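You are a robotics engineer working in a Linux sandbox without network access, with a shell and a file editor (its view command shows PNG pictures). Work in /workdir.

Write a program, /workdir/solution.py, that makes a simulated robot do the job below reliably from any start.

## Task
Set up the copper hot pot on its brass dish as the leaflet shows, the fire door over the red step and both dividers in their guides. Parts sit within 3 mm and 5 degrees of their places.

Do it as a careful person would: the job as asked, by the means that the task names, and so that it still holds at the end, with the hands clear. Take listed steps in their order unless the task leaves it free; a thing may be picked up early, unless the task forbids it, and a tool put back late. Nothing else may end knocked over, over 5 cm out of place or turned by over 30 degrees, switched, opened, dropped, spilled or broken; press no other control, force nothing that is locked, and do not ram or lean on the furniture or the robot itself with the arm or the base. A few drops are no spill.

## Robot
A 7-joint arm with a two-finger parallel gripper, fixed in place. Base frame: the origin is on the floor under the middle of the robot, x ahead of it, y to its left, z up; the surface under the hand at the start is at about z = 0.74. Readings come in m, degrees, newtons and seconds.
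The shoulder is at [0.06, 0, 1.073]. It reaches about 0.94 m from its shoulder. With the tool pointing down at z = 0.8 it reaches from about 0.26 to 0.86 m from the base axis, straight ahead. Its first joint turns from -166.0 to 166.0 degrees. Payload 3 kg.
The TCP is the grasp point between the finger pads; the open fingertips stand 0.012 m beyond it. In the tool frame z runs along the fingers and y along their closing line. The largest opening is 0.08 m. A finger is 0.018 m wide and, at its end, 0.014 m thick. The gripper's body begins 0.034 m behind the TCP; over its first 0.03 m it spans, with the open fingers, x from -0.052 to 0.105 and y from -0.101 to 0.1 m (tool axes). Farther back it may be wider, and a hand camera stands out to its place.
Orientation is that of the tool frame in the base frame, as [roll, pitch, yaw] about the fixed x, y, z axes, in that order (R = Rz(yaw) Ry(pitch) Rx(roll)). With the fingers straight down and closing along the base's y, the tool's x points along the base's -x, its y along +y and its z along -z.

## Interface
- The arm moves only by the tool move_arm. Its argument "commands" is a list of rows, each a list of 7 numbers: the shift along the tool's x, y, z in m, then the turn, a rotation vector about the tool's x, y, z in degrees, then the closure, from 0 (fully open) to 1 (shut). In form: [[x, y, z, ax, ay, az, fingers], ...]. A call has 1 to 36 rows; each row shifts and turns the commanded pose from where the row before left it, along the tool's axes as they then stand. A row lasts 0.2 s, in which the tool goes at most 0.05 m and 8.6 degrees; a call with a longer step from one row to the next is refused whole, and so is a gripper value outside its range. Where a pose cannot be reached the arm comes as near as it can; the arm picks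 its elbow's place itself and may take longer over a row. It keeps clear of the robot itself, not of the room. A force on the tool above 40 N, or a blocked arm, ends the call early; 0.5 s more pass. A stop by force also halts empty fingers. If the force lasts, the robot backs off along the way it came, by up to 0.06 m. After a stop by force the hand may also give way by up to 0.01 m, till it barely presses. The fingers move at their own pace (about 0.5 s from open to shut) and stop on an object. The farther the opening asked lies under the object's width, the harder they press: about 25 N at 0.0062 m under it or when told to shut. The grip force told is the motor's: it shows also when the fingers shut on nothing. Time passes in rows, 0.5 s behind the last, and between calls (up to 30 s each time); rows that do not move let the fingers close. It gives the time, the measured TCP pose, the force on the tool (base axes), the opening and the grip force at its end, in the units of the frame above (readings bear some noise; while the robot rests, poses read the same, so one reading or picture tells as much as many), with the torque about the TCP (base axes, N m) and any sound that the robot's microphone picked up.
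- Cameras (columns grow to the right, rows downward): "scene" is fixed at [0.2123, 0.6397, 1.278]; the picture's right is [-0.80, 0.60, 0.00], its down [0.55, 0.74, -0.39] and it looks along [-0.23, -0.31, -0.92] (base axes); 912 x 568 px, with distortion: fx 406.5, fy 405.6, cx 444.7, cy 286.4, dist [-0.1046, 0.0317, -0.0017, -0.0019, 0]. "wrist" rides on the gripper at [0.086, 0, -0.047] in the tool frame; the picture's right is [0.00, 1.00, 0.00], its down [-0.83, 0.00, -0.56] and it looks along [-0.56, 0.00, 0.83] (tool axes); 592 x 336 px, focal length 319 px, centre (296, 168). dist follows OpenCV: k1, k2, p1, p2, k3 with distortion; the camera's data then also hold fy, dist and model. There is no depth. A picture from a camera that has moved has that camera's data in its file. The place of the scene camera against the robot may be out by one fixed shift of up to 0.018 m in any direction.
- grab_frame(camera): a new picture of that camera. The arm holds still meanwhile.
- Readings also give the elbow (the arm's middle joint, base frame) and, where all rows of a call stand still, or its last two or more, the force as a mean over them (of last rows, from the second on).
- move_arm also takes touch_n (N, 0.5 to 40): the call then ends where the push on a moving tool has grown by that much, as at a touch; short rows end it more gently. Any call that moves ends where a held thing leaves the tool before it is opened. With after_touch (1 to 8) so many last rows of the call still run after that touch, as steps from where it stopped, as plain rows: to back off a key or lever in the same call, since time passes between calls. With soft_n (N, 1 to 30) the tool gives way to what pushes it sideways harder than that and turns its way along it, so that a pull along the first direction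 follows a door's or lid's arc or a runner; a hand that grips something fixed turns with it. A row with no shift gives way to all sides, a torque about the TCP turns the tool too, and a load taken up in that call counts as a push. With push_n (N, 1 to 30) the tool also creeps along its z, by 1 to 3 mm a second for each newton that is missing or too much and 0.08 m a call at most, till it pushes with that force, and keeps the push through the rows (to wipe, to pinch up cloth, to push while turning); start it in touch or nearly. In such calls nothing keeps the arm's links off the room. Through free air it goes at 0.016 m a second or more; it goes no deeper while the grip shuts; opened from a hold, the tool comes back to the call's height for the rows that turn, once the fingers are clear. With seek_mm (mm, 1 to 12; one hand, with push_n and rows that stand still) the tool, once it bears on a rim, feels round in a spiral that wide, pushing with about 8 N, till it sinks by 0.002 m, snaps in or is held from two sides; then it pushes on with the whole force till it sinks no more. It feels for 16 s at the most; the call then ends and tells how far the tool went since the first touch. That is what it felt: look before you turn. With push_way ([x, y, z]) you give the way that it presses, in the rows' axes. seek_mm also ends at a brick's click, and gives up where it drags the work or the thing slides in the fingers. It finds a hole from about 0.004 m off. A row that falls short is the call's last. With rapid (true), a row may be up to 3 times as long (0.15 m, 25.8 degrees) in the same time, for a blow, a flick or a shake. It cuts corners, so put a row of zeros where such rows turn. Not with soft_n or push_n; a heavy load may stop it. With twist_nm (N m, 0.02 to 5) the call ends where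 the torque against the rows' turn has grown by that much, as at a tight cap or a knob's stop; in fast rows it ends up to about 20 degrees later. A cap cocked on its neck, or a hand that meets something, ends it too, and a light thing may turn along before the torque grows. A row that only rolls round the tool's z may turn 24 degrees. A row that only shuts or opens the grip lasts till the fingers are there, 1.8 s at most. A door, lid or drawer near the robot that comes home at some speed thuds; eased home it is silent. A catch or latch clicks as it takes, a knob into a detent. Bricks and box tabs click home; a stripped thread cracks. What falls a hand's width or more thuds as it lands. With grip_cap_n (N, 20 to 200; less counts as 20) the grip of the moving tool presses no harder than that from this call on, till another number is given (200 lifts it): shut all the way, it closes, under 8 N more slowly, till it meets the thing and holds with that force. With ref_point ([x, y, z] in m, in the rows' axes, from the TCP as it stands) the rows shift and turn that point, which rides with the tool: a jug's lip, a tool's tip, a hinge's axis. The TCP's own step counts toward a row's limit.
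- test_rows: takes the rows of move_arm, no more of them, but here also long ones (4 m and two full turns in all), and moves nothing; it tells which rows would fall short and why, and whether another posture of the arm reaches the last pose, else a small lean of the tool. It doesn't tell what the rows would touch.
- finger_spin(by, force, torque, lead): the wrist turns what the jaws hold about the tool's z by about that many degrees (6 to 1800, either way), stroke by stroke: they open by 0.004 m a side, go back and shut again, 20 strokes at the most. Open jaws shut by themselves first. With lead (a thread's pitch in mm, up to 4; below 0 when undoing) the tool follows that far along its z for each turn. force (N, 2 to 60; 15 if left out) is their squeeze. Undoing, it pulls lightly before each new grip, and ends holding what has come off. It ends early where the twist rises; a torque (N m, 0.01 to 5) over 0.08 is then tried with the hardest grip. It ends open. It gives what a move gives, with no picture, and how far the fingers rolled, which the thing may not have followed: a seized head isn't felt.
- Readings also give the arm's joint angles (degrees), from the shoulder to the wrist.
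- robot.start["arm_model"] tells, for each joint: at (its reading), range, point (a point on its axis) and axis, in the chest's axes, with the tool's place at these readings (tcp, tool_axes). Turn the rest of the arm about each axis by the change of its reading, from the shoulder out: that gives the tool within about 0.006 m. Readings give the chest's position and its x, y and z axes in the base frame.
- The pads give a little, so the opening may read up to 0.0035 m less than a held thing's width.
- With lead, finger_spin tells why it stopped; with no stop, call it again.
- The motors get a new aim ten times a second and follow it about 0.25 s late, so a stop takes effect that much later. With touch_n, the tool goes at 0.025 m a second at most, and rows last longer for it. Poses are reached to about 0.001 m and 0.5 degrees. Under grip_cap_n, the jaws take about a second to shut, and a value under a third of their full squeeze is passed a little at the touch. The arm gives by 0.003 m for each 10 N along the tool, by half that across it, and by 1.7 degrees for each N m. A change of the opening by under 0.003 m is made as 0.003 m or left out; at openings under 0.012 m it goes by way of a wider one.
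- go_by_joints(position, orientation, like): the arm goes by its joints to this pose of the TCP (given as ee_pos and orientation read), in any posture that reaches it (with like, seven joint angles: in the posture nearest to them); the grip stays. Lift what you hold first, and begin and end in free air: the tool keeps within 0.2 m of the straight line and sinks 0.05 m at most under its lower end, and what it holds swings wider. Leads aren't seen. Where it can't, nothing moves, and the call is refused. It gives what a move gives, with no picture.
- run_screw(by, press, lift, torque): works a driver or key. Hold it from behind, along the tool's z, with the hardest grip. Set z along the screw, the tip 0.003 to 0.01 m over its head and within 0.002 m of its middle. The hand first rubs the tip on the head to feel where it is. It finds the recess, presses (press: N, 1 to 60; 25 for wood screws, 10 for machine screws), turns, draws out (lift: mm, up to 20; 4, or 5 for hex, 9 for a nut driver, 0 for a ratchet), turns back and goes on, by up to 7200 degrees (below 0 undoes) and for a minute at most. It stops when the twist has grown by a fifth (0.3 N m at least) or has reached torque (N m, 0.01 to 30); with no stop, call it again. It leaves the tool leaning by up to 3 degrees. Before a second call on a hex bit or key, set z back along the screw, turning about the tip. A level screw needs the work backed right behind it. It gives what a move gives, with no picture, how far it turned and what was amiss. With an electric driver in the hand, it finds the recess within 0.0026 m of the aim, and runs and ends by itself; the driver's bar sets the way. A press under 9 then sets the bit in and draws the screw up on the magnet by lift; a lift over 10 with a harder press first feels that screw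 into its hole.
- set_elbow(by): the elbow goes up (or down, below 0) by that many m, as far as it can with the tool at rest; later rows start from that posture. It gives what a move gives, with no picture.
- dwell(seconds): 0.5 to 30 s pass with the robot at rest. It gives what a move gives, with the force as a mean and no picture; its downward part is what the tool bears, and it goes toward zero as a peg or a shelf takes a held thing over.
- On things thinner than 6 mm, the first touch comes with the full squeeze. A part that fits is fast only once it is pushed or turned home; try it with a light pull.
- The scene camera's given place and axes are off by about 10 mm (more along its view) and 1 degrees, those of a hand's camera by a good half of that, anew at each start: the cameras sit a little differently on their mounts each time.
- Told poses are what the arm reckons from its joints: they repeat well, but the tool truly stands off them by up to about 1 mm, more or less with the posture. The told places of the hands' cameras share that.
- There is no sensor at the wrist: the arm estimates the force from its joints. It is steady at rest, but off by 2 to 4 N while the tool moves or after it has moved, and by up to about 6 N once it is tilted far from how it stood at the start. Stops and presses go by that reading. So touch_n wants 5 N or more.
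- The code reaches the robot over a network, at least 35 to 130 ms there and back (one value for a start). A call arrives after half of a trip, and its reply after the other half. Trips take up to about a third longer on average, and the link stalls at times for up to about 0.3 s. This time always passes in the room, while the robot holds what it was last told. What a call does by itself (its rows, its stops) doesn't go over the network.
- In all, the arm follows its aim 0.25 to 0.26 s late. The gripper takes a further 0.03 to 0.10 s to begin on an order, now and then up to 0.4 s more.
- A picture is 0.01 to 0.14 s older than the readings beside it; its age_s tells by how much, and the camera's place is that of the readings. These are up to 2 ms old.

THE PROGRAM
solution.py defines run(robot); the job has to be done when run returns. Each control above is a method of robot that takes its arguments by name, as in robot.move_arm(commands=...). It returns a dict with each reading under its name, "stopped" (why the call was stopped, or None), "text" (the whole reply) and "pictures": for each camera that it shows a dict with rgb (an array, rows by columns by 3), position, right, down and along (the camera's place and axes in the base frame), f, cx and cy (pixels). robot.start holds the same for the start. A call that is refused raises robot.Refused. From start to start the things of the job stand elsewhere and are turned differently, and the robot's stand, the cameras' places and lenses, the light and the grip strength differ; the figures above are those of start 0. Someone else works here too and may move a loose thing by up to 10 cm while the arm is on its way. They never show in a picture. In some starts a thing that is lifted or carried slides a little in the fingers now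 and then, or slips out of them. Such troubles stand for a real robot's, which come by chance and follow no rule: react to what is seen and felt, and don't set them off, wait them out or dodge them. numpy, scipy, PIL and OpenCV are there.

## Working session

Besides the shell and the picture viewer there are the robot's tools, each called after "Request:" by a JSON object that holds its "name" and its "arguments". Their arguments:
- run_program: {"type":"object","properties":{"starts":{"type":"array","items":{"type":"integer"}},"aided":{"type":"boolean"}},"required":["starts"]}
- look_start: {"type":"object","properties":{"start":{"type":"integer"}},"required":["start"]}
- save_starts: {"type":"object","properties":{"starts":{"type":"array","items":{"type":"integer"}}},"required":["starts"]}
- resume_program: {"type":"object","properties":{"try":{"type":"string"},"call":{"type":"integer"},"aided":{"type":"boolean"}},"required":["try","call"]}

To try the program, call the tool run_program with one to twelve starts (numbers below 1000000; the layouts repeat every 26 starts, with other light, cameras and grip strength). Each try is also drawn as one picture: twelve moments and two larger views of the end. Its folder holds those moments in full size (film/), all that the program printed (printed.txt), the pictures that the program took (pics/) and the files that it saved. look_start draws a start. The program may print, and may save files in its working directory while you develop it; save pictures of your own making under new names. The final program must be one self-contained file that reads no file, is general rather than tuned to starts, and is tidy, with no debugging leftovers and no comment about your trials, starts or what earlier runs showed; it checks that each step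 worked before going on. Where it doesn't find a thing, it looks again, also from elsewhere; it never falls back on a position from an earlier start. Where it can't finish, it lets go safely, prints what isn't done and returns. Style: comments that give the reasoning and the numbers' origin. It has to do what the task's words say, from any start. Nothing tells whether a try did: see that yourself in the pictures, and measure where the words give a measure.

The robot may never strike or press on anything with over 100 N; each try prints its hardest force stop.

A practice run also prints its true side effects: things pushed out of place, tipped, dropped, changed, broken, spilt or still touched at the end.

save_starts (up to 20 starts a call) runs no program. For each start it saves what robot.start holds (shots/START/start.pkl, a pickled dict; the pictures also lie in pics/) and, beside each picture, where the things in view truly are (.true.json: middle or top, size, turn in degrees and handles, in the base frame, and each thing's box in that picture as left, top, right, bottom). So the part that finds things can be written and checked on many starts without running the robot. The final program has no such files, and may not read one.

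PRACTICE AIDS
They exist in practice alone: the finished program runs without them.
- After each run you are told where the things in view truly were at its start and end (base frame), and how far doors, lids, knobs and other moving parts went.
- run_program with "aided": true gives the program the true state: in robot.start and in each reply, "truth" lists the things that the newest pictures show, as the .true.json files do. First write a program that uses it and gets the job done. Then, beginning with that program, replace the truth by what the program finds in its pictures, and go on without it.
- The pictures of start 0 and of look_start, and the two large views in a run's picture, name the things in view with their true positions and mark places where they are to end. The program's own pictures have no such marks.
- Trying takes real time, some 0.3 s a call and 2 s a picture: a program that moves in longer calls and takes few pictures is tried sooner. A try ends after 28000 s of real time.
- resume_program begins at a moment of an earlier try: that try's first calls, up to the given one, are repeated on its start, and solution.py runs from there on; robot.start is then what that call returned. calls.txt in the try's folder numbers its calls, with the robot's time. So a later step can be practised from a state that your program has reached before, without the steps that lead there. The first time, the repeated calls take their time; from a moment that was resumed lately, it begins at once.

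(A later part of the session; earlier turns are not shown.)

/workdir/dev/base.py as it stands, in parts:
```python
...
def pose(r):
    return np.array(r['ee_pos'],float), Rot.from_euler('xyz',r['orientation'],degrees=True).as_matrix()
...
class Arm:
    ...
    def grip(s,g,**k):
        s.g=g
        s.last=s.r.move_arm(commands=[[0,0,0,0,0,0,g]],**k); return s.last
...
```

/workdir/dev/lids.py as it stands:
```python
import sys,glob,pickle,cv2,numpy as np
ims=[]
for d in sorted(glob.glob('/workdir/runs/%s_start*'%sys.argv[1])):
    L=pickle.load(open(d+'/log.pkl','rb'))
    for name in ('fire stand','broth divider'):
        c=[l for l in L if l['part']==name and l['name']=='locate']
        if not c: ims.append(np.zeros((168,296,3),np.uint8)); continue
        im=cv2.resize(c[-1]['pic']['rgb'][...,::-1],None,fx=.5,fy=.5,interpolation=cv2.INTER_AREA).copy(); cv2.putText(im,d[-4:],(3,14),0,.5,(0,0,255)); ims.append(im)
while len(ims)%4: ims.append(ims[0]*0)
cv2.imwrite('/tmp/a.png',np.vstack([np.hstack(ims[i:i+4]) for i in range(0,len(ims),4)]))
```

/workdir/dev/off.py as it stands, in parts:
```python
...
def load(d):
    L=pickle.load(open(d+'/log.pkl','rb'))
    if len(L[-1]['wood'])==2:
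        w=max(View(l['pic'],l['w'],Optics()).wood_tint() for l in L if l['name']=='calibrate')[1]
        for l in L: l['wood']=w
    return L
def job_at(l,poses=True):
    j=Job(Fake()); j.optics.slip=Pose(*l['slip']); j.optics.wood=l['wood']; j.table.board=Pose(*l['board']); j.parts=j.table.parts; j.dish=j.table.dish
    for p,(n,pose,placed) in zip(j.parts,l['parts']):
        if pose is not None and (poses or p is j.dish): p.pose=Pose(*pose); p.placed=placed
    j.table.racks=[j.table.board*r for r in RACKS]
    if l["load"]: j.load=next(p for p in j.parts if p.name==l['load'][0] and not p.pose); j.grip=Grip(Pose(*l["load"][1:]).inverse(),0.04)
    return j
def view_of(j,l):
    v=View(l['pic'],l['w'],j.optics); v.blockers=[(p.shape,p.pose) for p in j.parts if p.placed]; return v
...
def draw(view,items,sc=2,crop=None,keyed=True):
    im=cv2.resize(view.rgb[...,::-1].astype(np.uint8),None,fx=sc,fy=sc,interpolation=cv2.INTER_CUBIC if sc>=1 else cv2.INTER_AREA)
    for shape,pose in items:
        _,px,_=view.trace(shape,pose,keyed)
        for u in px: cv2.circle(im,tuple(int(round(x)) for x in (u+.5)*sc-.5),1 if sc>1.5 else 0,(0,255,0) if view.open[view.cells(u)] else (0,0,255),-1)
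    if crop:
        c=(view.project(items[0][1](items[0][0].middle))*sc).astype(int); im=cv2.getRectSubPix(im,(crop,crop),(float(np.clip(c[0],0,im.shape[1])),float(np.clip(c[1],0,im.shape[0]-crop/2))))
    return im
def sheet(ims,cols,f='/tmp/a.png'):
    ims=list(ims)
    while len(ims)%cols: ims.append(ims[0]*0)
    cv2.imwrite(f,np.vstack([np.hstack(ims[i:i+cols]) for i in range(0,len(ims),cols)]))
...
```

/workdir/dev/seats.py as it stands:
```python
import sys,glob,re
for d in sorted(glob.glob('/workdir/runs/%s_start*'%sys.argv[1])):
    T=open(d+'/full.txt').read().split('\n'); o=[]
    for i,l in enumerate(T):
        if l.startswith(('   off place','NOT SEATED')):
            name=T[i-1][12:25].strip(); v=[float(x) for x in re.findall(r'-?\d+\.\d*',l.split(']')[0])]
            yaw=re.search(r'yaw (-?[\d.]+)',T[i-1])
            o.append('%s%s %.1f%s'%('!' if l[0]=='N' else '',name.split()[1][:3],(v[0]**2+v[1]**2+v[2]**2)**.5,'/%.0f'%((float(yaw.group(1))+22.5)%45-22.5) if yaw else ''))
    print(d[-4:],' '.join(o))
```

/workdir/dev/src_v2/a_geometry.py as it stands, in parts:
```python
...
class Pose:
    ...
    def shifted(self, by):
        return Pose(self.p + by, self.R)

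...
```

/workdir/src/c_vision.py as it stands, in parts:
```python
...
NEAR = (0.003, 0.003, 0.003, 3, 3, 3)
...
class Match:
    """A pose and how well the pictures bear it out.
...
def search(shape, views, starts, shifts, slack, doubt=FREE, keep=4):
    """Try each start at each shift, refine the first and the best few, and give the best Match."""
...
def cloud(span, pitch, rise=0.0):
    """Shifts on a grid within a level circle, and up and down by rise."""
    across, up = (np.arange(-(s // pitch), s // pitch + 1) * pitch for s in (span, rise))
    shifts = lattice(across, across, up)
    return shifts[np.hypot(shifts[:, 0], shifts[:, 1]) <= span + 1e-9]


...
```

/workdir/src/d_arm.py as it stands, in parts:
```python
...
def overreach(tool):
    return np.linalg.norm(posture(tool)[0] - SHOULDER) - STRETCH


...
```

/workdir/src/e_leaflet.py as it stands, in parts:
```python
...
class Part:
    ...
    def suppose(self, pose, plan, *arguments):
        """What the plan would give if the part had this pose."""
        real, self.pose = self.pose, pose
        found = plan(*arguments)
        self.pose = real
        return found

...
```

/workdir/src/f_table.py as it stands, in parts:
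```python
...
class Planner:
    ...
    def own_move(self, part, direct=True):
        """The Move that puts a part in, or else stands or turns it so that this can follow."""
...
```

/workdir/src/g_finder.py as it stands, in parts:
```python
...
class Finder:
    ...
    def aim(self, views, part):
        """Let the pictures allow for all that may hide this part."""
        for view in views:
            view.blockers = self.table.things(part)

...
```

```bash
cd /workdir && python3 dev/seats.py 031; python3 dev/lids.py 031; grep -v "^   survey" runs/031_start1021/full.txt | head -90
```

```text
1021 hol 0.8 blo 0.5 rin 1.4 sta 0.7/-0 pot 1.0/-0 div 0.5/-1 div 0.7/-1 lid 0.7 pip 0.7 cap 0.6
1022 hol 0.9 blo 0.7 rin 1.6 sta 1.1/2 pot 1.2/2 div 0.9/2 div 1.6/2 !lid 1.8 !lid 2.6 lid 0.1 pip 0.7 cap 1.3
1023 hol 0.9 blo 0.4 rin 0.8 sta 1.3/-1 pot 0.2/-2 div 0.5/-2 div 1.2/-2 lid 0.9 pip 1.0 cap 0.7
1024 hol 0.8 blo 0.7 rin 1.1 sta 1.4/1 pot 0.9/1 div 0.9/2 div 1.2/2 lid 0.7 pip 0.6 cap 0.3
   calib    brass dish    at [262.9 669.7 758.6] tilt 0.0 yaw -0.0/None
   slip [ 2.5 -3.7 -0.5] [-0.3 -0.5 -0.2] wood [0.23, 0.42, 4.98]
== fuel holder  call 22 pic 11 t=42
   locate   fuel holder   at [ 58.8 546.9 762.3] tilt 0.7 e0.58 c0.98 s1.00
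   move fuel holder from tilt 1 to seat tilt 0: width 48 part lean 32 world lean 33/32 room 2.4 short 0, call 26
copper pot: it has been moved
fuel holder: things round it have changed
== fuel holder  call 29 pic 14 t=77
seek copper pot, call 29 pic 14
   seek     copper pot    at [ 31.2 690.9 802.3] tilt 0.0 yaw -0.0/None
   locate   fuel holder   at [ 58.6 547.  761.9] tilt 0.8 e0.57 c0.99 s1.00
   move fuel holder from tilt 1 to seat tilt 0: width 48 part lean 32 world lean 33/32 room 7.5 short 0, call 37
copper pot: it has been moved
fuel holder: things round it have changed
== fuel holder  call 40 pic 19 t=113
seek copper pot, call 40 pic 19
   seek     copper pot    at [ 31.2 691.1 802.1] tilt 0.1 yaw -0.6/None
   locate   fuel holder   at [ 58.8 547.3 762. ] tilt 0.7 e0.57 c0.99 s1.00
   move fuel holder from tilt 1 to seat tilt 0: width 48 part lean 24 world lean 25/24 room 6.8 short 0, call 48
   feel take: short 0.8 lean 25 bearing 54 [-1.2, 2.5, 0.5]
   width 46.2
   feel lower: short 2.5 lean 24 bearing 26 [-2.1, 0.3, 0.5]
== fuel holder  call 59 pic 24 t=166
   locate   fuel holder   at [262.5 669.1 767.1] tilt 1.1 e0.68 c0.99 s1.00
   off place [-0.4 -0.6 -0.4] tilt 1.1 rel dish [-0.5 -0.4  4.6]
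== fuel block  call 63 pic 26 t=173
   locate   fuel block    at [344.8 441.1 759.4] tilt 28.9 e0.82 c0.82 s0.99
   move fuel block from tilt 29 to seat tilt 0: width 37 part lean 0 world lean 29/0 room 9.6 short 6, call 67
   feel take: short 1.0 lean 29 bearing 18 [-1.5, -0.3, 0.9]
   width 35.7
   feel lower: short 0.7 lean 0 bearing 20 [1.2, 0.9, 0.8]
== fuel block  call 78 pic 29 t=208
   locate   fuel block    at [262.4 669.5 774.2] tilt 0.8 e0.78 c0.97 s0.99
   off place [-0.5 -0.2  0.1] tilt 0.8 rel dish [-0.5 -0.   8.7]
== burner ring  call 82 pic 31 t=216
   locate   burner ring   at [222.4 470.1 763.6] tilt 0.1 e0.53 c0.87 s1.00
   move burner ring from tilt 0 to seat tilt 0: width 56 part lean 0 world lean 0/0 room 9.1 short 0, call 86
   feel take: short 0.9 lean 0 bearing 18 [0.8, 1.1, 0.4]
   width 53.7
   feel lower: short 2.5 lean 0 bearing 16 [-0.9, 0.3, 0.1]
== burner ring  call 97 pic 34 t=250
   locate   burner ring   at [262.8 670.7 782.3] tilt 0.2 e0.56 c0.74 s1.00
   off place [-0.1  1.1 -0.8] tilt 0.2 rel dish [-0.   1.  17.8]
== fire stand  call 101 pic 36 t=257
   locate   fire stand    at [-45.2 517.1 782.4] tilt 0.2 yaw 0.8/None e0.60 c0.90 s1.00
   move fire stand from tilt 0 to seat tilt 0: width 4 part lean 0 world lean 0/0 room 10.2 short 0, call 105
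fire stand: it is no longer where it was
== fire stand  call 108 pic 39 t=275
seek fire stand, call 108 pic 39
   seek     fire stand    at [-15.7 509.1 782.8] tilt 0.2 yaw -3.3/None
   locate   fire stand    at [-15.8 509.3 782.4] tilt 0.1 yaw -1.8/None e0.58 c0.91 s1.00
   move fire stand from tilt 0 to seat tilt 0: width 4 part lean 0 world lean 0/0 room 22.6 short 0, call 118
   feel take: short 1.1 lean 0 bearing 24 [0.0, 0.9, 1.2]
   width 4.1
   feel lower: short 2.8 lean 1 bearing 50 [1.4, 0.5, -2.2]
== fire stand  call 129 pic 44 t=358
   locate   fire stand    at [263.5 669.9 787.1] tilt 0.1 yaw -0.3/None e0.61 c0.91 s1.00
   off place [ 0.6  0.2 -0.4] tilt 0.1 rel dish [0.6 0.3 4.6]
== copper pot  call 133 pic 46 t=364
   locate   copper pot    at [ 30.9 691.  802. ] tilt 0.0 yaw -0.1/None e0.75 c0.83 s1.00
   move copper pot from tilt 0 to seat tilt 0: width 44 part lean 0 world lean 0/0 room 71.4 short 0, call 137
   feel take: short 0.5 lean 0 bearing 13 [0.9, 1.6, -0.2]
   width 44.5
   feel lower: short 3.2 lean 0 bearing 32 [0.6, 0.8, -4.6]
== copper pot  call 148 pic 49 t=410
   locate   copper pot    at [263.  670.6 860.9] tilt 0.1 yaw -0.4/None e0.73 c0.84 s1.00
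   off place [ 0.1  1.  -0.2] tilt 0.1 rel dish [ 0.2  0.9 58.4]
== broth divider  call 152 pic 51 t=417
   locate   broth divider at [572.3 509.5 772.6] tilt 0.3 yaw -0.6/None e0.71 c1.00 s0.99
   move broth divider from tilt 0 to seat tilt 0: width 3 part lean 0 world lean 0/0 room 22.0 short 0, call 156
   feel take: short 1.0 lean 0 bearing 44 [-1.4, 1.1, -0.4]
   width 2.0
   feel lower: short 2.7 lean 0 bearing 18 [-0.5, 0.6, 3.5]
== broth divider  call 168 pic 54 t=463
   locate   broth divider at [262.8 615.5 843.7] tilt 0.4 yaw -0.8/None e0.66 c0.94 s0.99
   off place [ 0.2 -0.4 -0.2] tilt 0.4 rel dish [  0.  -54.2  70.2]
== broth divider  call 172 pic 56 t=470
   locate   broth divider at [492.3 509.6 772.7] tilt 0.4 yaw -0.7/None e0.67 c1.00 s0.99
   move broth divider from tilt 0 to seat tilt 0: width 3 part lean 0 world lean 0/0 room 0.8 short 0, call 176
   feel take: short 3.5 lean 0 bearing 40 [3.0, 1.1, 3.4]
   width 13.3
broth divider: the fingers met something on their way down
== broth divider  call 181 pic 59 t=490
   locate   broth divider at [492.1 509.7 772.7] tilt 0.9 yaw -0.7/None e0.69 c1.00 s0.99
   move broth divider from tilt 1 to seat tilt 0: width 3 part lean 8 world lean 8/8 room 3.5 short 3, call 185
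   feel take: short 1.1 lean 8 bearing 39 [0.5, 1.2, -0.7]
   width 2.0
   feel lower: short 0.8 lean 8 bearing 15 [-0.2, 0.9, 0.3]
== broth divider  call 197 pic 62 t=528
   locate   broth divider at [263.8 723.9 843.4] tilt 0.2 yaw -0.6/None e0.75 c1.00 s0.99
```

```bash
cd /workdir && grep -n -A40 "== ring lid" runs/031_start1022/full.txt | head -70; cat dev/m.py; cat src/g_finder.py
```

```text
77:== ring lid  call 157 pic 46 t=372
78-   locate   ring lid      at [527.7 757.4 769.1] tilt 0.4 e0.80 c0.91 s1.00
79-make_room ring lid, call 161 pic 48
80-ring lid: there is no way to take hold of it
81:== ring lid  call 162 pic 48 t=387
82-   locate   ring lid      at [527.7 757.7 768.9] tilt 0.4 e0.83 c0.91 s1.00
83-   move ring lid from tilt 0 to seat tilt 0: width 52 part lean 40 world lean 40/40 room 9.4 short 0, call 166
84-   feel take: short 0.5 lean 40 bearing 6 [-2.5, -1.2, 0.9]
85-   width 52.9
86-   feel lower: short 3.0 lean 40 bearing 22 [-1.6, -1.0, -1.5]
87:== ring lid  call 178 pic 51 t=430
88-   locate   ring lid      at [264.1 722.5 886.1] tilt 0.3 e0.83 c0.91 s1.00
89-NOT SEATED ring lid [0.6 1.7 0.3] tilt 0.3 rel dish [  0.7   2.6 116.5]
90-   move ring lid from tilt 0 to seat tilt 0: width 52 part lean 0 world lean 0/0 room 13.7 short 0, call 182
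91-   feel take: short 1.0 lean 0 bearing 24 [1.6, -0.9, -0.9]
92-   width 52.6
93-   feel lower: short 2.3 lean 0 bearing 24 [0.7, -1.2, -2.6]
94:== ring lid  call 194 pic 54 t=470
95-   locate   ring lid      at [264.5 718.4 885.8] tilt 0.4 e0.79 c0.91 s1.00
96-NOT SEATED ring lid [ 0.9 -2.4 -0. ] tilt 0.4 rel dish [  1.   -1.4 116.2]
97-   move ring lid from tilt 0 to seat tilt 0: width 52 part lean 0 world lean 0/0 room 12.4 short 0, call 198
98-   feel take: short 0.8 lean 0 bearing -6 [-0.4, -0.8, 0.7]
99-   width 52.9
100-   feel lower: short 1.8 lean 1 bearing 23 [-0.6, -2.2, 1.5]
101:== ring lid  call 210 pic 57 t=510
102-   locate   ring lid      at [263.5 720.8 885.8] tilt 0.4 e0.79 c0.91 s1.00
103-   off place [-0.1 -0.  -0. ] tilt 0.4 rel dish [  0.1   1.  116.2]
104-== flue pipe  call 214 pic 59 t=517
105-   locate   flue pipe     at [394.4 584.7 782.6] tilt 0.2 e0.65 c0.82 s1.00
106-   move flue pipe from tilt 0 to seat tilt 0: width 38 part lean 0 world lean 0/0 room 24.8 short 0, call 218
107-   feel take: short 0.6 lean 0 bearing 33 [0.2, 0.6, 1.6]
108-   width 39.6
109-   feel lower: short 3.7 lean 1 bearing 20 [-1.0, -1.9, -0.7]
110-== flue pipe  call 229 pic 62 t=555
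111-   locate   flue pipe     at [264.2 720.9 933.4] tilt 0.3 e0.70 c1.00 s1.00
112-   off place [0.7 0.  0.1] tilt 0.3 rel dish [  0.9   1.1 150.3]
113-== damper cap  call 233 pic 64 t=562
114-   locate   damper cap    at [319.1 570.  766. ] tilt 0.9 e0.63 c0.87 s0.99
115-   move damper cap from tilt 1 to seat tilt 0: width 16 part lean 0 world lean 1/0 room 14.7 short 0, call 237
116-   feel take: short 0.3 lean 1 bearing 20 [0.3, -0.8, -0.8]
117-   width 15.8
118-   feel lower: short 3.2 lean 0 bearing 27 [-0.3, -0.7, 2.4]
119-== damper cap  call 248 pic 67 t=596
120-   locate   damper cap    at [264.7 721.2 973.5] tilt 1.0 e0.63 c0.86 s0.99
121-   off place [0.9 0.7 0.6] tilt 1.0 rel dish [  1.4   1.5 207.4]
122-The hot pot is set up.
# m.py cols scale run:ids run:ids ...
import pickle,cv2,numpy as np,sys,glob
cols=int(sys.argv[1]); sc=float(sys.argv[2]); ims=[]
for a in sys.argv[3:]:
    r,ids=a.split(':'); d=sorted(glob.glob('/workdir/runs/*start'+r))[-1] if '_' not in r else '/workdir/runs/'+r
    log=pickle.load(open(d+'/log.pkl','rb'))
    for i in map(int,ids.split(',')):
        e=log[i]; im=cv2.resize(e['pic']['rgb'][...,::-1],None,fx=sc,fy=sc,interpolation=cv2.INTER_AREA if sc<1 else cv2.INTER_CUBIC).copy()
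        cv2.putText(im,'%s:%d %s'%(r,i,e['name']),(3,14),0,.5,(0,0,255)); ims.append(im)
while len(ims)%cols: ims.append(ims[0]*0)
cv2.imwrite('/tmp/a.png',np.vstack([np.hstack(ims[i:i+cols]) for i in range(0,len(ims),cols)]))
# ---------------------------------------------------------------- finding parts in pictures

SURE = 25   # a find that is worth more needs no comparing with others


class Finder:
    """Finds the table's parts in pictures."""

    def __init__(self, table):
        self.table = table

    def aim(self, views, part):
        """Let the pictures allow for all that may hide this part."""
        for view in views:
            view.blockers = self.table.things(part)

    def attitudes(self, part, fallen):
        """The ways in which a part may be turned: a few as a rule, but any after a fall.

        They lie so close together that no point of the part is more than about 8 mm off.
        """
        shape = part.shape
        known = [R @ part.pose.R for R in leanings([0, 8], 8)] if part.pose else []
        if shape is DIVIDER:
            loose = [R @ turn(UP, a) @ turn([0, 1, 0], 90)
                     for R in leanings([0, 20, 40, 60, 80], 25) for a in range(0, 90, 15)]
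            return known + [self.table.board.R] + loose * fallen
        if shape.radius < 0.05:
            return known + (leanings(range(0, 181, 18), 20) if fallen else leanings([0, 14, 28, 90], 16))
        if fallen and shape is STAND:
            return known + leanings(range(0, 91, 10), 11)
        if fallen and shape is not DISH:
            return known + leanings(range(0, 65, 8), 9)
        return known + leanings([0, 6, 12], 8)

    def fit(self, part, views, starts, span):
        """The best Match of a part within span of the poses to start from."""
        shape, fallen = part.shape, part.last is not None
        self.aim(views, part)
        matches = [search(shape, views, starts, cloud(span, 0.003, 0.009), 0.003, keep=4 + len(starts) // 40)]
        if part.pose:
            matches.append(search(shape, views, [part.pose], cloud(5 * MM, MM, MM), MM, NEAR))
        pose = max(matches, key=lambda m: m.score).pose
        if fallen:
            # A finer round, also with the other ends that it may have come to rest on.
            for pose in [pose] + [shape.flipped(pose, degrees) for degrees in shape.flips]:
                starts = [pose.turned(R, pose(shape.middle)) for R in leanings([0, 7], 8)]
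                matches.append(search(shape, views, starts, cloud(0.006, 0.002, 0.004), 0.002, keep=2))
        if shape.keys is not None:
            matches = [Match(shape, refine(shape, best_yaw(shape, m.pose, views), views), views)
                       for m in (matches if fallen else [max(matches, key=lambda m: m.score)])]
        # In doubt it stands the right way up.
        match = max(matches, key=lambda m: m.score * (1 + 0.05 * m.pose.axis[2]))
        if fallen:
            match.believable &= (self.possible(part, match.pose)
                                 and self.covered(part, match.pose, views) < match.score / 3)
        if shape is BLOCK and match.pose.tilt > 90:
            match.pose = shape.flipped(match.pose)
        return match

    def measure(self, part, views):
        """The best Match of a part in close pictures of the place where it should be."""
        turns = self.attitudes(part, part.last is not None)
        return self.fit(part, views, [part.shape.posed(part.middle, R) for R in turns], 0.018)

    def covered(self, part, pose, views):
        """How much of the bigger parts' score a part at this pose would hide.

        Where they show right through it, its edges are only borrowed from them.
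        """
        total = 0
        for other in self.table.parts:
            if other.pose and other not in self.lesser(part):
                for sign, extra in ((1, []), (-1, [(part.shape, pose)])):
                    for view in views:
                        view.blockers = self.table.things(part, other) + extra
                    total += sign * Match(other.shape, other.pose, views).score
        self.aim(views, part)
        return total

    def places(self, part, near):
        """Where a part may be: within 0.14 m of a point, or else anywhere beside the others.
        Their height is halfway between the table's and the board's."""
        across, along = np.arange(-0.5, 0.5, 0.006), np.arange(-0.24, 0.24, 0.006)
        places = self.table.board(lattice(across, along, [0.009]))
        if near is not None:
            return places[np.linalg.norm((places - near)[:, :2], axis=1) < 0.14]
        for other in self.table.parts:
            if other.pose and other is not part and other.shape is not DIVIDER:
                places = places[np.linalg.norm((places - other.middle)[:, :2], axis=1) > other.shape.radius]
        return places

    def outline_leads(self, part, views, places, turns, relief):
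        """Groups of poses at which the pictures show something of the part's outline.

        It is tried on the board, and with a relief also on top of what stands there.
        """
        shape, found = part.shape, []
        for R in turns:
            hull = (shape.hull - shape.middle) @ R.T
            middles = places - UP * hull[:, 2].min()
            if relief:
                rises = (relief(middles[:, None] + hull[::3]) - hull[::3, 2]).max(axis=1) - middles[:, 2]
                middles = np.concatenate([middles, (middles + rises[:, None] * UP)[rises > 0.008]])
            scores = sum(view.scan(shape, R, middles) for view in views)
            found += [(scores[i], middles[i], R) for i in peaks(middles, scores, 0.03, 6)]
        found.sort(key=lambda lead: -lead[0])
        scores, middles, turns = (np.array(column) for column in zip(*found))
        groups = [np.flatnonzero(np.linalg.norm(middles - middles[i], axis=1) < 0.02)
                  for i in peaks(middles, scores, 0.02, 6)]
        return [[shape.posed(middles[k], turns[k]) for k in group[:8]] for group in groups]

    def leads(self, part, views, near):
        """Groups of poses from which to start fits for a missing part, the likeliest first."""
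        table, shape = self.table, part.shape
        places, turns = self.places(part, near), self.attitudes(part, part.last is not None)
        relief = table.relief(part) if near is not None else None
        if shape is DIVIDER:
            yield from ([rack] for rack in table.free_spots(part, None))
        if relief and part.base and part.base.placed:
            yield [part.place()]
        if shape.radius < 0.05:
            # Small parts show best by their colour.
            feet = places
            if relief:
                rises = relief(places) - places[:, 2]
                feet = np.concatenate([places, (places + rises[:, None] * UP)[rises > 0.008]])
            for i in peaks(feet, spots(shape, views, feet + shape.middle), 0.03, 8):
                poses = [shape.posed(feet[i], R) for R in turns]
                yield [pose.shifted(UP * (feet[i, 2] - pose(shape.hull)[:, 2].min())) for pose in poses]
        if relief:
            yield from self.outline_leads(part, views, places, turns, relief)
        elif shape.radius > 0.05:
            # Far from where it fell, a big part stands, or has rolled there.
            rough = leanings([0, 90] if shape is STAND and part.last is not None else [0], 11)
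            for group in self.outline_leads(part, views, places, rough, None):
                yield group + [shape.posed(group[0](shape.middle), R) for R in self.attitudes(part, False)]

    def spot(self, part, views, near=None):
        """The likeliest pose of a missing part in these pictures, or None, and what that is worth."""
        best, found = 3, None   # a divider seen from afar, the faintest part, is worth 4 or more
        for starts in self.leads(part, views, near):
            match = self.fit(part, views, starts, 0.015)
            # What a close look has not borne out counts half each time, and what would be
            # partly hidden by other things counts only for its share that is not.
            misses = sum(np.linalg.norm(match.pose(part.shape.middle) - miss) < 0.025 for miss in part.misses)
            for view in views:
                view.blockers = []
            bare = match.count / max(Match(part.shape, match.pose, views).count, 1)
            worth = match.score * (match.edges - CHANCE) * bare / 2 ** misses
            if match.believable and worth > best and self.possible(part, match.pose):
                best, found = worth, match.pose
                if worth > SURE:
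                    break
        return found, best

    def lesser(self, part):
        """The part and those smaller than it, which its fall may have knocked out of their places."""
        return [p for p in self.table.parts if p.shape.radius < part.shape.radius and p.base] + [part]

    def possible(self, part, pose):
        """Whether a part could rest so: neither afloat, nor sunk in, nor in another's place."""
        table, shape = self.table, part.shape
        points = pose(np.concatenate([shape.hull, shape.edges[:, 0]]))
        if part.last is None or shape is DIVIDER:
            free = table.room(points, part) > -0.008   # racks and guides are taken for solid
        else:
            # The walls are thin: what reaches through one is told by no small shift setting it free.
            free = any(table.room(points + shift, *self.lesser(part)) > -MM
                       for shift in cloud(0.004, 0.002, 0.006))
        taken = any(np.linalg.norm(twin.middle - pose(shape.middle)) < 0.015 for twin in table.twins(part))
        return free and not taken and table.room(points, part) < 0.008

    def settle(self, divider):
        """A divider that lies rests on what is under it; one in a rack shows where the slot is."""
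        table, pose = self.table, divider.pose
        if pose.tilt > 60:
            if abs(pose.R[2, 0]) > 0.99 and divider.middle[2] < table.top + 0.004:
                pose = pose.turned(swing(pose.R[:, 0], np.sign(pose.R[2, 0]) * UP), divider.middle)
            divider.pose = pose.shifted(-UP * table.room(pose(DIVIDER.hull), divider))
        for i, rack in enumerate(table.racks):
            if np.linalg.norm(divider.middle - rack(DIVIDER.middle)) < 0.004:
                table.racks[i] = Pose([*pose.p[:2], rack.p[2]], rack.R)

    def notice(self, views, but=None):
        """Give up the places of loose parts which these pictures should show and do not.

        The dish counts as loose till the first part sits on it.
        """
        loose = [p for p in self.table.parts if not p.placed and not p.knocked]
        for part in loose + [self.table.dish] * (not self.table.stack):
            if not part.pose or part is but:
                continue
            self.aim(views, part)
            sight = Match(part.shape, part.pose, views)
            if sight.count < 60 or sight.seen < 0.3:
                continue
            # What was seen from afar only may be 5 mm off.
            match = search(part.shape, views, [part.pose], cloud(0.006, 0.002, 0.004), 0.002, NEAR)
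            match = max(sight, match, key=lambda m: m.score)
            shifted = np.linalg.norm(match.pose(part.shape.middle) - part.middle)
            # Bright metal mirrors its neighbours, so a wrong colour counts only with weak edges.
            if match.edges < (0.55 if match.colour < 0.35 else 0.3) or (part.placed and shifted > 0.004):
                print(f'{part.name}: it has been moved')
                part.lose()
            elif match.believable and not part.placed:
                part.pose = match.pose
```

View /tmp/a.png

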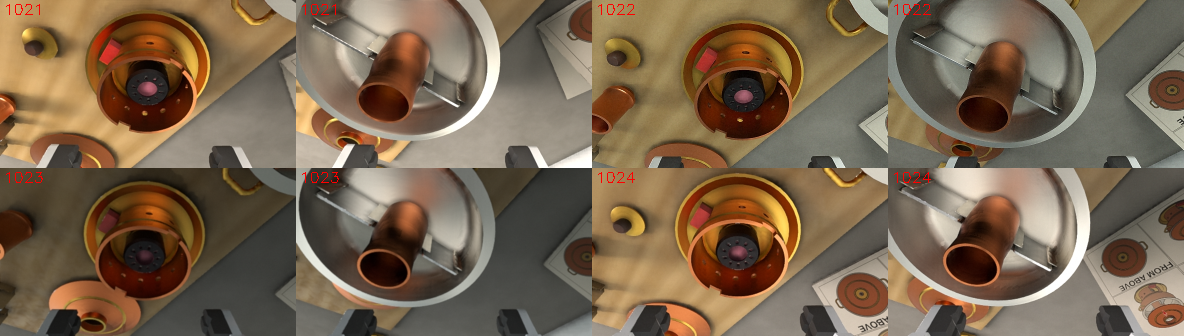

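```bash
cd /workdir && cat dev/o6.py; cat dev/off.py; python3 dev/m.py 2 1 031_start1021:13,18
```

```text
# offline planning through the whole job on each layout
exec(open('/workdir/dev/off.py').read())
def layout(k):
    b,ps=pickle.load(open('/workdir/dev/cache/%d.pkl'%k,'rb')); T=Table(); T.board=Pose(*b)
    for p,q in zip(T.parts,ps): p.pose=Pose(*q)
    for p,r in zip([p for p in T.parts if p.shape is DIVIDER],RACKS): p.pose=T.board*r
    T.dish.placed=True; T.racks=[T.board*r for r in RACKS]
    return T
if __name__=='__main__':
  for k in list(range(26))[int(sys.argv[1])::2]:
    T=layout(k); P=Planner(T); o='%2d'%k; t0=time.time()
    for p in T.parts[1:]:
        m=P.own_move(p)
        if not m: o+=' [%s STUCK]'%p.name
        elif not m.entry: o+=' [%s regrip]'%p.name
        else:
            t=m.start*m.grip.tool; a,b,c=angle_between(t.axis,-UP),m.short*1000,1000*T.hand_room(t,m.grip.opening,p)
            if a>20 or b>8 or c<5: o+=' %s %.0f°/%.0f/%.0f'%(p.name[-4:],a,b,c)
        p.pose=p.place(); p.placed=True
    print(o,'%.0fs'%(time.time()-t0),flush=True)
import pickle,sys,time,glob,os
os.environ['OMP_NUM_THREADS']='1';os.environ['OPENBLAS_NUM_THREADS']='1'
for f in sorted(glob.glob('/workdir/src/[a-z]_*.py')): exec(compile(open(f).read(),f,'exec'))
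cv2.setNumThreads(1)
np.set_printoptions(precision=1,suppress=True,linewidth=200)
SH={s.name:s for s in (DISH,HOLDER,BLOCK,BURNER,STAND,POT,DIVIDER,LID,FLUE,CAP)}
class Fake:
    start=dict(ee_pos=[.4,.4,1],orientation=[180,0,180],grip_width=.08)
def load(d):
    L=pickle.load(open(d+'/log.pkl','rb'))
    if len(L[-1]['wood'])==2:
        w=max(View(l['pic'],l['w'],Optics()).wood_tint() for l in L if l['name']=='calibrate')[1]
        for l in L: l['wood']=w
    return L
def job_at(l,poses=True):
    j=Job(Fake()); j.optics.slip=Pose(*l['slip']); j.optics.wood=l['wood']; j.table.board=Pose(*l['board']); j.parts=j.table.parts; j.dish=j.table.dish
    for p,(n,pose,placed) in zip(j.parts,l['parts']):
        if pose is not None and (poses or p is j.dish): p.pose=Pose(*pose); p.placed=placed
    j.table.racks=[j.table.board*r for r in RACKS]
    if l["load"]: j.load=next(p for p in j.parts if p.name==l['load'][0] and not p.pose); j.grip=Grip(Pose(*l["load"][1:]).inverse(),0.04)
    return j
def view_of(j,l):
    v=View(l['pic'],l['w'],j.optics); v.blockers=[(p.shape,p.pose) for p in j.parts if p.placed]; return v
def truth(ls,name,near):
    c=[t for l in ls for t in l['truth'] if t['name']==name]
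    return min(c,key=lambda t:np.linalg.norm(np.array(t['centre'])-near)) if c else None
def draw(view,items,sc=2,crop=None,keyed=True):
    im=cv2.resize(view.rgb[...,::-1].astype(np.uint8),None,fx=sc,fy=sc,interpolation=cv2.INTER_CUBIC if sc>=1 else cv2.INTER_AREA)
    for shape,pose in items:
        _,px,_=view.trace(shape,pose,keyed)
        for u in px: cv2.circle(im,tuple(int(round(x)) for x in (u+.5)*sc-.5),1 if sc>1.5 else 0,(0,255,0) if view.open[view.cells(u)] else (0,0,255),-1)
    if crop:
        c=(view.project(items[0][1](items[0][0].middle))*sc).astype(int); im=cv2.getRectSubPix(im,(crop,crop),(float(np.clip(c[0],0,im.shape[1])),float(np.clip(c[1],0,im.shape[0]-crop/2))))
    return im
def sheet(ims,cols,f='/tmp/a.png'):
    ims=list(ims)
    while len(ims)%cols: ims.append(ims[0]*0)
    cv2.imwrite(f,np.vstack([np.hstack(ims[i:i+cols]) for i in range(0,len(ims),cols)]))
RUNS=sorted(glob.glob('/workdir/runs/01[12]_start*'))
```

View /tmp/a.png

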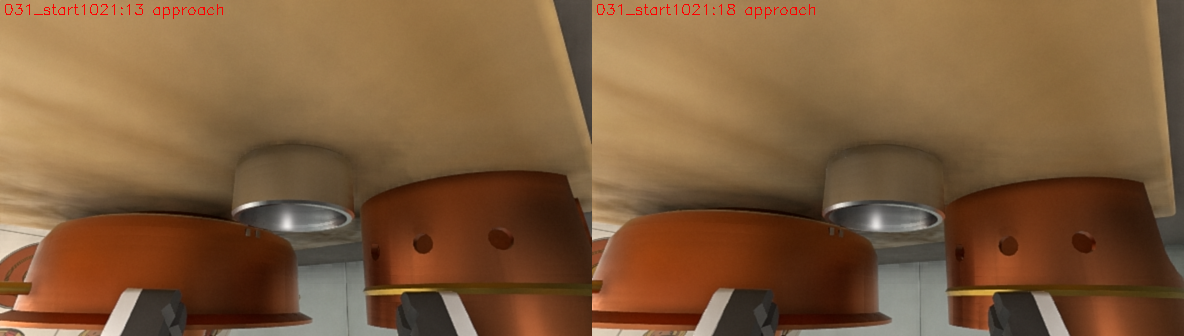

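```bash
cd /workdir && cat > dev/o10.py <<'E'
exec(open('/workdir/dev/off.py').read())
L=load('/workdir/runs/031_start1021'); ims=[]
for i in (13,18,23):
    j=job_at(L[i]); v=view_of(j,L[i]); p=j.parts[5]; j.finder.aim([v],p)
    s=Match(p.shape,p.pose,[v]); m=search(p.shape,[v],[p.pose],cloud(.006,.002,.004),.002,NEAR)
    print(i,s.count,s.seen,s.edges,s.colour,'|',m.count,m.edges,m.colour,(m.pose.p-p.pose.p)*1000)
    ims.append(draw(v,[(p.shape,p.pose)],1.5))
sheet(ims[:2],1)
L=load('/workdir/runs/031_start1022')
for i in (48,50):
    j=job_at(L[i]); p=j.parts[8]; print(p.name,p.pose.p*1000,p.pose.tilt); t=time.time()
    m=j.planner.own_move(p); print(m and (m.grip.lean,m.short),time.time()-t)
    for dx in (-.002,0,.002):
      for dy in (-.002,0,.002):
        m=p.suppose(p.pose.shifted([dx,dy,0]),j.planner.own_move,p); print(dx,dy,m and (round(m.grip.lean),m.entry,overreach(m.start*m.grip.tool)*1000))
E
python3 dev/o10.py; cat src/c_vision.py | sed -n 95,260p
```

```text
13 82 0.45555555555555555 0.36462536488349273 0.038461538461538436 | 70 0.4450407524824765 0.04999999999999999 [ 2.5 -3.4 -0.1]
18 62 0.3522727272727273 0.14558630540647283 0.32357139587402345 | 58 0.4974339292583626 0.0 [ 3.5 -4.5 -1.6]
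23 24 0.07894736842105263 0.23389629731366024 0.0 | 31 0.4820558397030124 0.0 [ 1.1 -2.7 -3.6]
ring lid [527.8 757.6 751.1] 0.37335351350003076
None 0.7110586166381836
-0.002 -0.002 (40, 0.044, np.float64(-1.7711975206707864))
-0.002 0 (40, 0.044, np.float64(-0.2198646119488945))
-0.002 0.002 None
0 -0.002 (40, 0.044, np.float64(-0.7676452409296486))
0 0 None
0 0.002 None
0.002 -0.002 None
0.002 0 None
0.002 0.002 None
ring lid [527.7 757.8 750.9] 0.3576673941453131
(40.00000000013658, np.float64(0.0)) 0.05955862998962402
-0.002 -0.002 (40, 0.044, np.float64(-3.1595093848683087))
-0.002 0 (40, 0.044, np.float64(-1.5515750819067309))
-0.002 0.002 None
0 -0.002 (40, 0.044, np.float64(-2.139471409960847))
0 0 (40, 0.044, np.float64(-0.5349893497306191))
0 0.002 None
0.002 -0.002 (40, 0.044, np.float64(-1.117677702197506))
0.002 0 None
0.002 0.002 None
        the tints that the parts' materials have in this camera's pictures.
        """
        if name not in self.maps:
            red, yellow, bright = self.tints()
            red, yellow = red - self.optics.wood[0], yellow - self.optics.wood[1]
            wood = (np.abs(red) < 0.05) & (np.abs(yellow) < 0.1)
            # The arm's shadow darkens close pictures, so the board's brightness is taken anew.
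            bright = bright - (np.median(bright[wood]) if wood.mean() > 0.03 else self.optics.wood[2])
            grey = step(red, 0.0, -0.08) * step(yellow, -0.08, -0.2)
            copper = step(red, 0.08, 0.2) * step(yellow, -0.2, -0.08)
            for key, fit in {
                    'pink': step(red, -0.06, 0.04) * step(red, 0.65, 0.5) * step(yellow, -0.2, -0.35),
                    'red': step(red, 0.3, 0.5) * step(yellow, -0.05, -0.2),
                    'brass': step(red, 0.3, 0.18) * step(yellow - red, 0.08, 0.2) * step(red, -0.2, -0.1),
                    'black': step(bright, -0.3, -0.55) * np.maximum(grey, step(bright, -1.0, -1.4)),
                    'dark': step(bright, -0.1, -0.45),
                    'steel': grey * step(bright, -0.7, -0.3),
                    'copper': copper, 'not copper': 1 - copper}.items():
                self.maps[key] = np.where(self.open, 2 * fit - 1, 0).astype(np.float32)
        return self.maps[name]

    def edge_map(self, slack):
        """For each direction, how surely an edge runs within slack pixels, less the chance."""
        if slack not in self.maps:
            gx, gy = slopes(self.lab)
            xx, xy, yy = (gx * gx).sum(2), (gx * gy).sum(2), (gy * gy).sum(2)
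            layers = []
            for a in np.arange(DIRECTIONS) * np.pi / DIRECTIONS:
                c, s = np.float32(np.cos(a)), np.float32(np.sin(a))
                across = c * c * xx + 2 * c * s * xy + s * s * yy
                # The grain is under 1 Lab unit a pixel, faint true edges are about 3.
                sure = np.maximum(3 * across - 2 * (xx + yy), 0) / (xx + yy + 5)
                sure = cv2.dilate(sure, cv2.getStructuringElement(cv2.MORPH_ELLIPSE, (slack | 1,) * 2))
                sure = cv2.GaussianBlur(sure, (0, 0), 0.3 + slack / 3)
                layers.append(np.where(self.open, sure - CHANCE, 0))
            self.maps[slack] = np.array(layers, np.float32)
        return self.maps[slack]

    def in_sight(self, shape, pose, edge):
        """The rows of an edge that neither the part itself nor a blocker hides."""
        eye = self.camera.p
        edge = edge[~shape.hides(edge[:, 0], pose.local(eye))]
        middle = pose(shape.middle)
        for other, place in self.blockers:
            aside = np.cross(place(other.middle) - eye, unit(middle - eye))
            if len(edge) and np.linalg.norm(aside) < other.span + shape.span:
                edge = edge[~other.hides(place.local(pose(edge[:, 0])), place.local(eye))]
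        return edge

    def trace(self, shape, pose, keyed):
        """The part's edges in sight: their points, their pixels and their normals there."""
        edge = [shape.edges, shape.limbs(pose.local(self.camera.p))]
        if keyed and shape.keys is not None:
            edge.append(shape.keys)
        edge = self.in_sight(shape, pose, np.concatenate(edge))
        pixels = self.project(pose(edge[:, 0]))
        along = unit(self.project(pose(edge[:, 0] + MM * edge[:, 1])) - pixels)
        return edge[:, 0], pixels, along[:, ::-1] * [1, -1]

    def patches(self, shape, pose, keyed):
        """For each colour, the points (base frame) of the part in sight that should show it."""
        for name, edge in [*shape.skin.items(), *(shape.key_skin.items() if keyed else ())]:
            yield name, pose(self.in_sight(shape, pose, edge)[:, 0])

    def scores(self, shape, pose, shifts, slack, keyed=False):
        """How well the picture shows the part at the pose, for each of many shifts."""
        camera = self.camera
        shifts, centre = (shifts @ camera.R).astype(np.float32), self.centre.astype(np.float32)

        def cells(points):
            q = camera.local(points).astype(np.float32)[:, None] + shifts
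            return self.cells(q[..., :2] * (self.f / np.maximum(q[..., 2:], 0.01)) + centre)

        points, _, normals = self.trace(shape, pose, keyed)
        layer = np.round(np.arctan2(normals[:, 1], normals[:, 0]) / np.pi * DIRECTIONS).astype(int)
        size = self.f / max(camera.local(pose(shape.middle))[2], 0.05)
        every = 2 if len(shifts) > 1 else 1
        total = self.edge_map(int(np.clip(round(slack * size), 1, 9)))[
            (layer[::every, None] % DIRECTIONS, *cells(pose(points[::every])))].sum(axis=0)
        for name, patch in self.patches(shape, pose, keyed):
            total += TINT * self.colour(name)[cells(patch[::every])].sum(axis=0)
        return total * every

    def scan(self, shape, R, middles):
        """Rough scores for the part, turned by R, with its middle at each of many far-flung points."""
        seen = self.open[self.cells(self.project(middles))]
        centre = middles[seen if seen.any() else ~seen].mean(axis=0)
        self.blockers = []
        return self.scores(shape, shape.posed(centre, R), middles - centre, 0.006)

    def nearest_edges(self, pixels, normals, reach):
        """How far along its normal each pixel is from an edge, and how clear that edge is."""
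        offsets = np.arange(-reach - 1, reach + 1.01, 0.5)
        where = (pixels[:, None] + normals[:, None] * offsets[:, None]).astype(np.float32)
        run = cv2.remap(self.lab, where[..., 0], where[..., 1], cv2.INTER_CUBIC,
                        borderMode=cv2.BORDER_REPLICATE)
        slope = np.linalg.norm(run[:, 2:] - run[:, :-2], axis=2)
        before, here, after = slope[:, :-2], slope[:, 1:-1], slope[:, 2:]
        clear = np.where((here >= before) & (here > after), here ** 2 / (here ** 2 + 6), 0)
        offsets = offsets[2:-2] + 0.25 * (before - after) / np.minimum(before - 2 * here + after, -1e-6)
        best = (clear * np.exp(-np.minimum((offsets / reach) ** 2, 9))).argmax(axis=1)
        rows = np.arange(len(pixels))
        clear = clear[rows, best] * self.open[self.cells(pixels)]
        return np.where(clear > 0, offsets[rows, best], 0), clear


# ---------------------------------------------------------------- fitting parts to pictures

FREE = (0.02, 0.02, 0.02, 20, 20, 20)   # how far a pose may be off: x, y, z in m, turns in degrees
NEAR = (0.003, 0.003, 0.003, 3, 3, 3)
LEVEL = (0.02, 0.02, 0.02, 1, 1, 1)
FLAT = (0.02, 0.02, 1e-5, 1e-3, 1e-3, 20)


def refine(shape, pose, views, doubt=FREE, keyed=True, reaches=(4, 3, 2, 1.5, 1.5), firsts=None):
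    """Slide the part's edges onto those of the pictures, by Gauss-Newton steps.

    doubt holds the pose near its start, and reaches tell how many pixels away each step looks
    for edges. With firsts, the poses that fit each view by itself, the camera's slip on its
    mount is solved for as well; the data sheet gives 10 mm and 1 degree for that.
    """
    unknowns = 12 if firsts else 6
    spread = np.array([*doubt, 0.01, 0.01, 0.01, 1, 1, 1])[:unknowns]
    spread = spread * np.tile([1, 1, 1, *np.radians([1, 1, 1])], 2)[:unknowns]
    moved = np.zeros(unknowns)
    for i, reach in enumerate(reaches):
        normal, right = np.diag(spread ** -2), -moved / spread ** 2
        pivot = pose(shape.middle)
        for k, view in enumerate(views):
            points, pixels, normals = view.trace(shape, firsts[k] if firsts and i == 0 else pose, keyed)
            if len(points) == 0:
                continue
            offsets, clear = view.nearest_edges(pixels, normals, reach)
            # Edges far off their fellows are another thing's: Cauchy weights. Neighbouring
            # points share their errors, so each counts as good to 1.5 pixels only.
            weights = clear / (1 + (offsets / (reach / 3)) ** 2) / 1.5 ** 2
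            camera, world = view.camera, pose(points)
            offsets = offsets + ((pixels - view.project(world)) * normals).sum(axis=1)
            q = camera.local(world)
            depth = np.maximum(q[:, 2:], 0.01)
            pull = np.hstack([normals, -(normals * q[:, :2] / depth).sum(1, keepdims=True)]) * view.f / depth
            push = pull @ camera.R.T
            rows = np.hstack([push, np.cross(world - pivot, push), -pull, -np.cross(q, pull)])[:, :unknowns]
            normal += rows.T @ (rows * weights[:, None])
            right += rows.T @ (offsets * weights)
        change = np.linalg.solve(normal, right)
        moved += change
        pose = pose.turned(Rotation.from_rotvec(change[3:6]).as_matrix(), pivot).shifted(change[:3])
        if firsts:
            views[0].optics.slip *= Pose(change[6:9], Rotation.from_rotvec(change[9:]).as_matrix())
    return pose


class Match:
    """A pose and how well the pictures bear it out.

    score ranks the poses of one part. edges and colour, from 0 to 1, are the shares of the
    part's edges and skin that are found. count is the number of its edge points that are in
    the pictures, and seen their share. The fewer edges a match has, the better its colours
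    must agree for it to be believable.
    """

    def __init__(self, shape, pose, views, keyed=True):
        self.pose, hits, tints, total = pose, [np.empty(0)], [np.empty(0)], 1
        for view in views:
            _, pixels, normals = view.trace(shape, pose, keyed)
```

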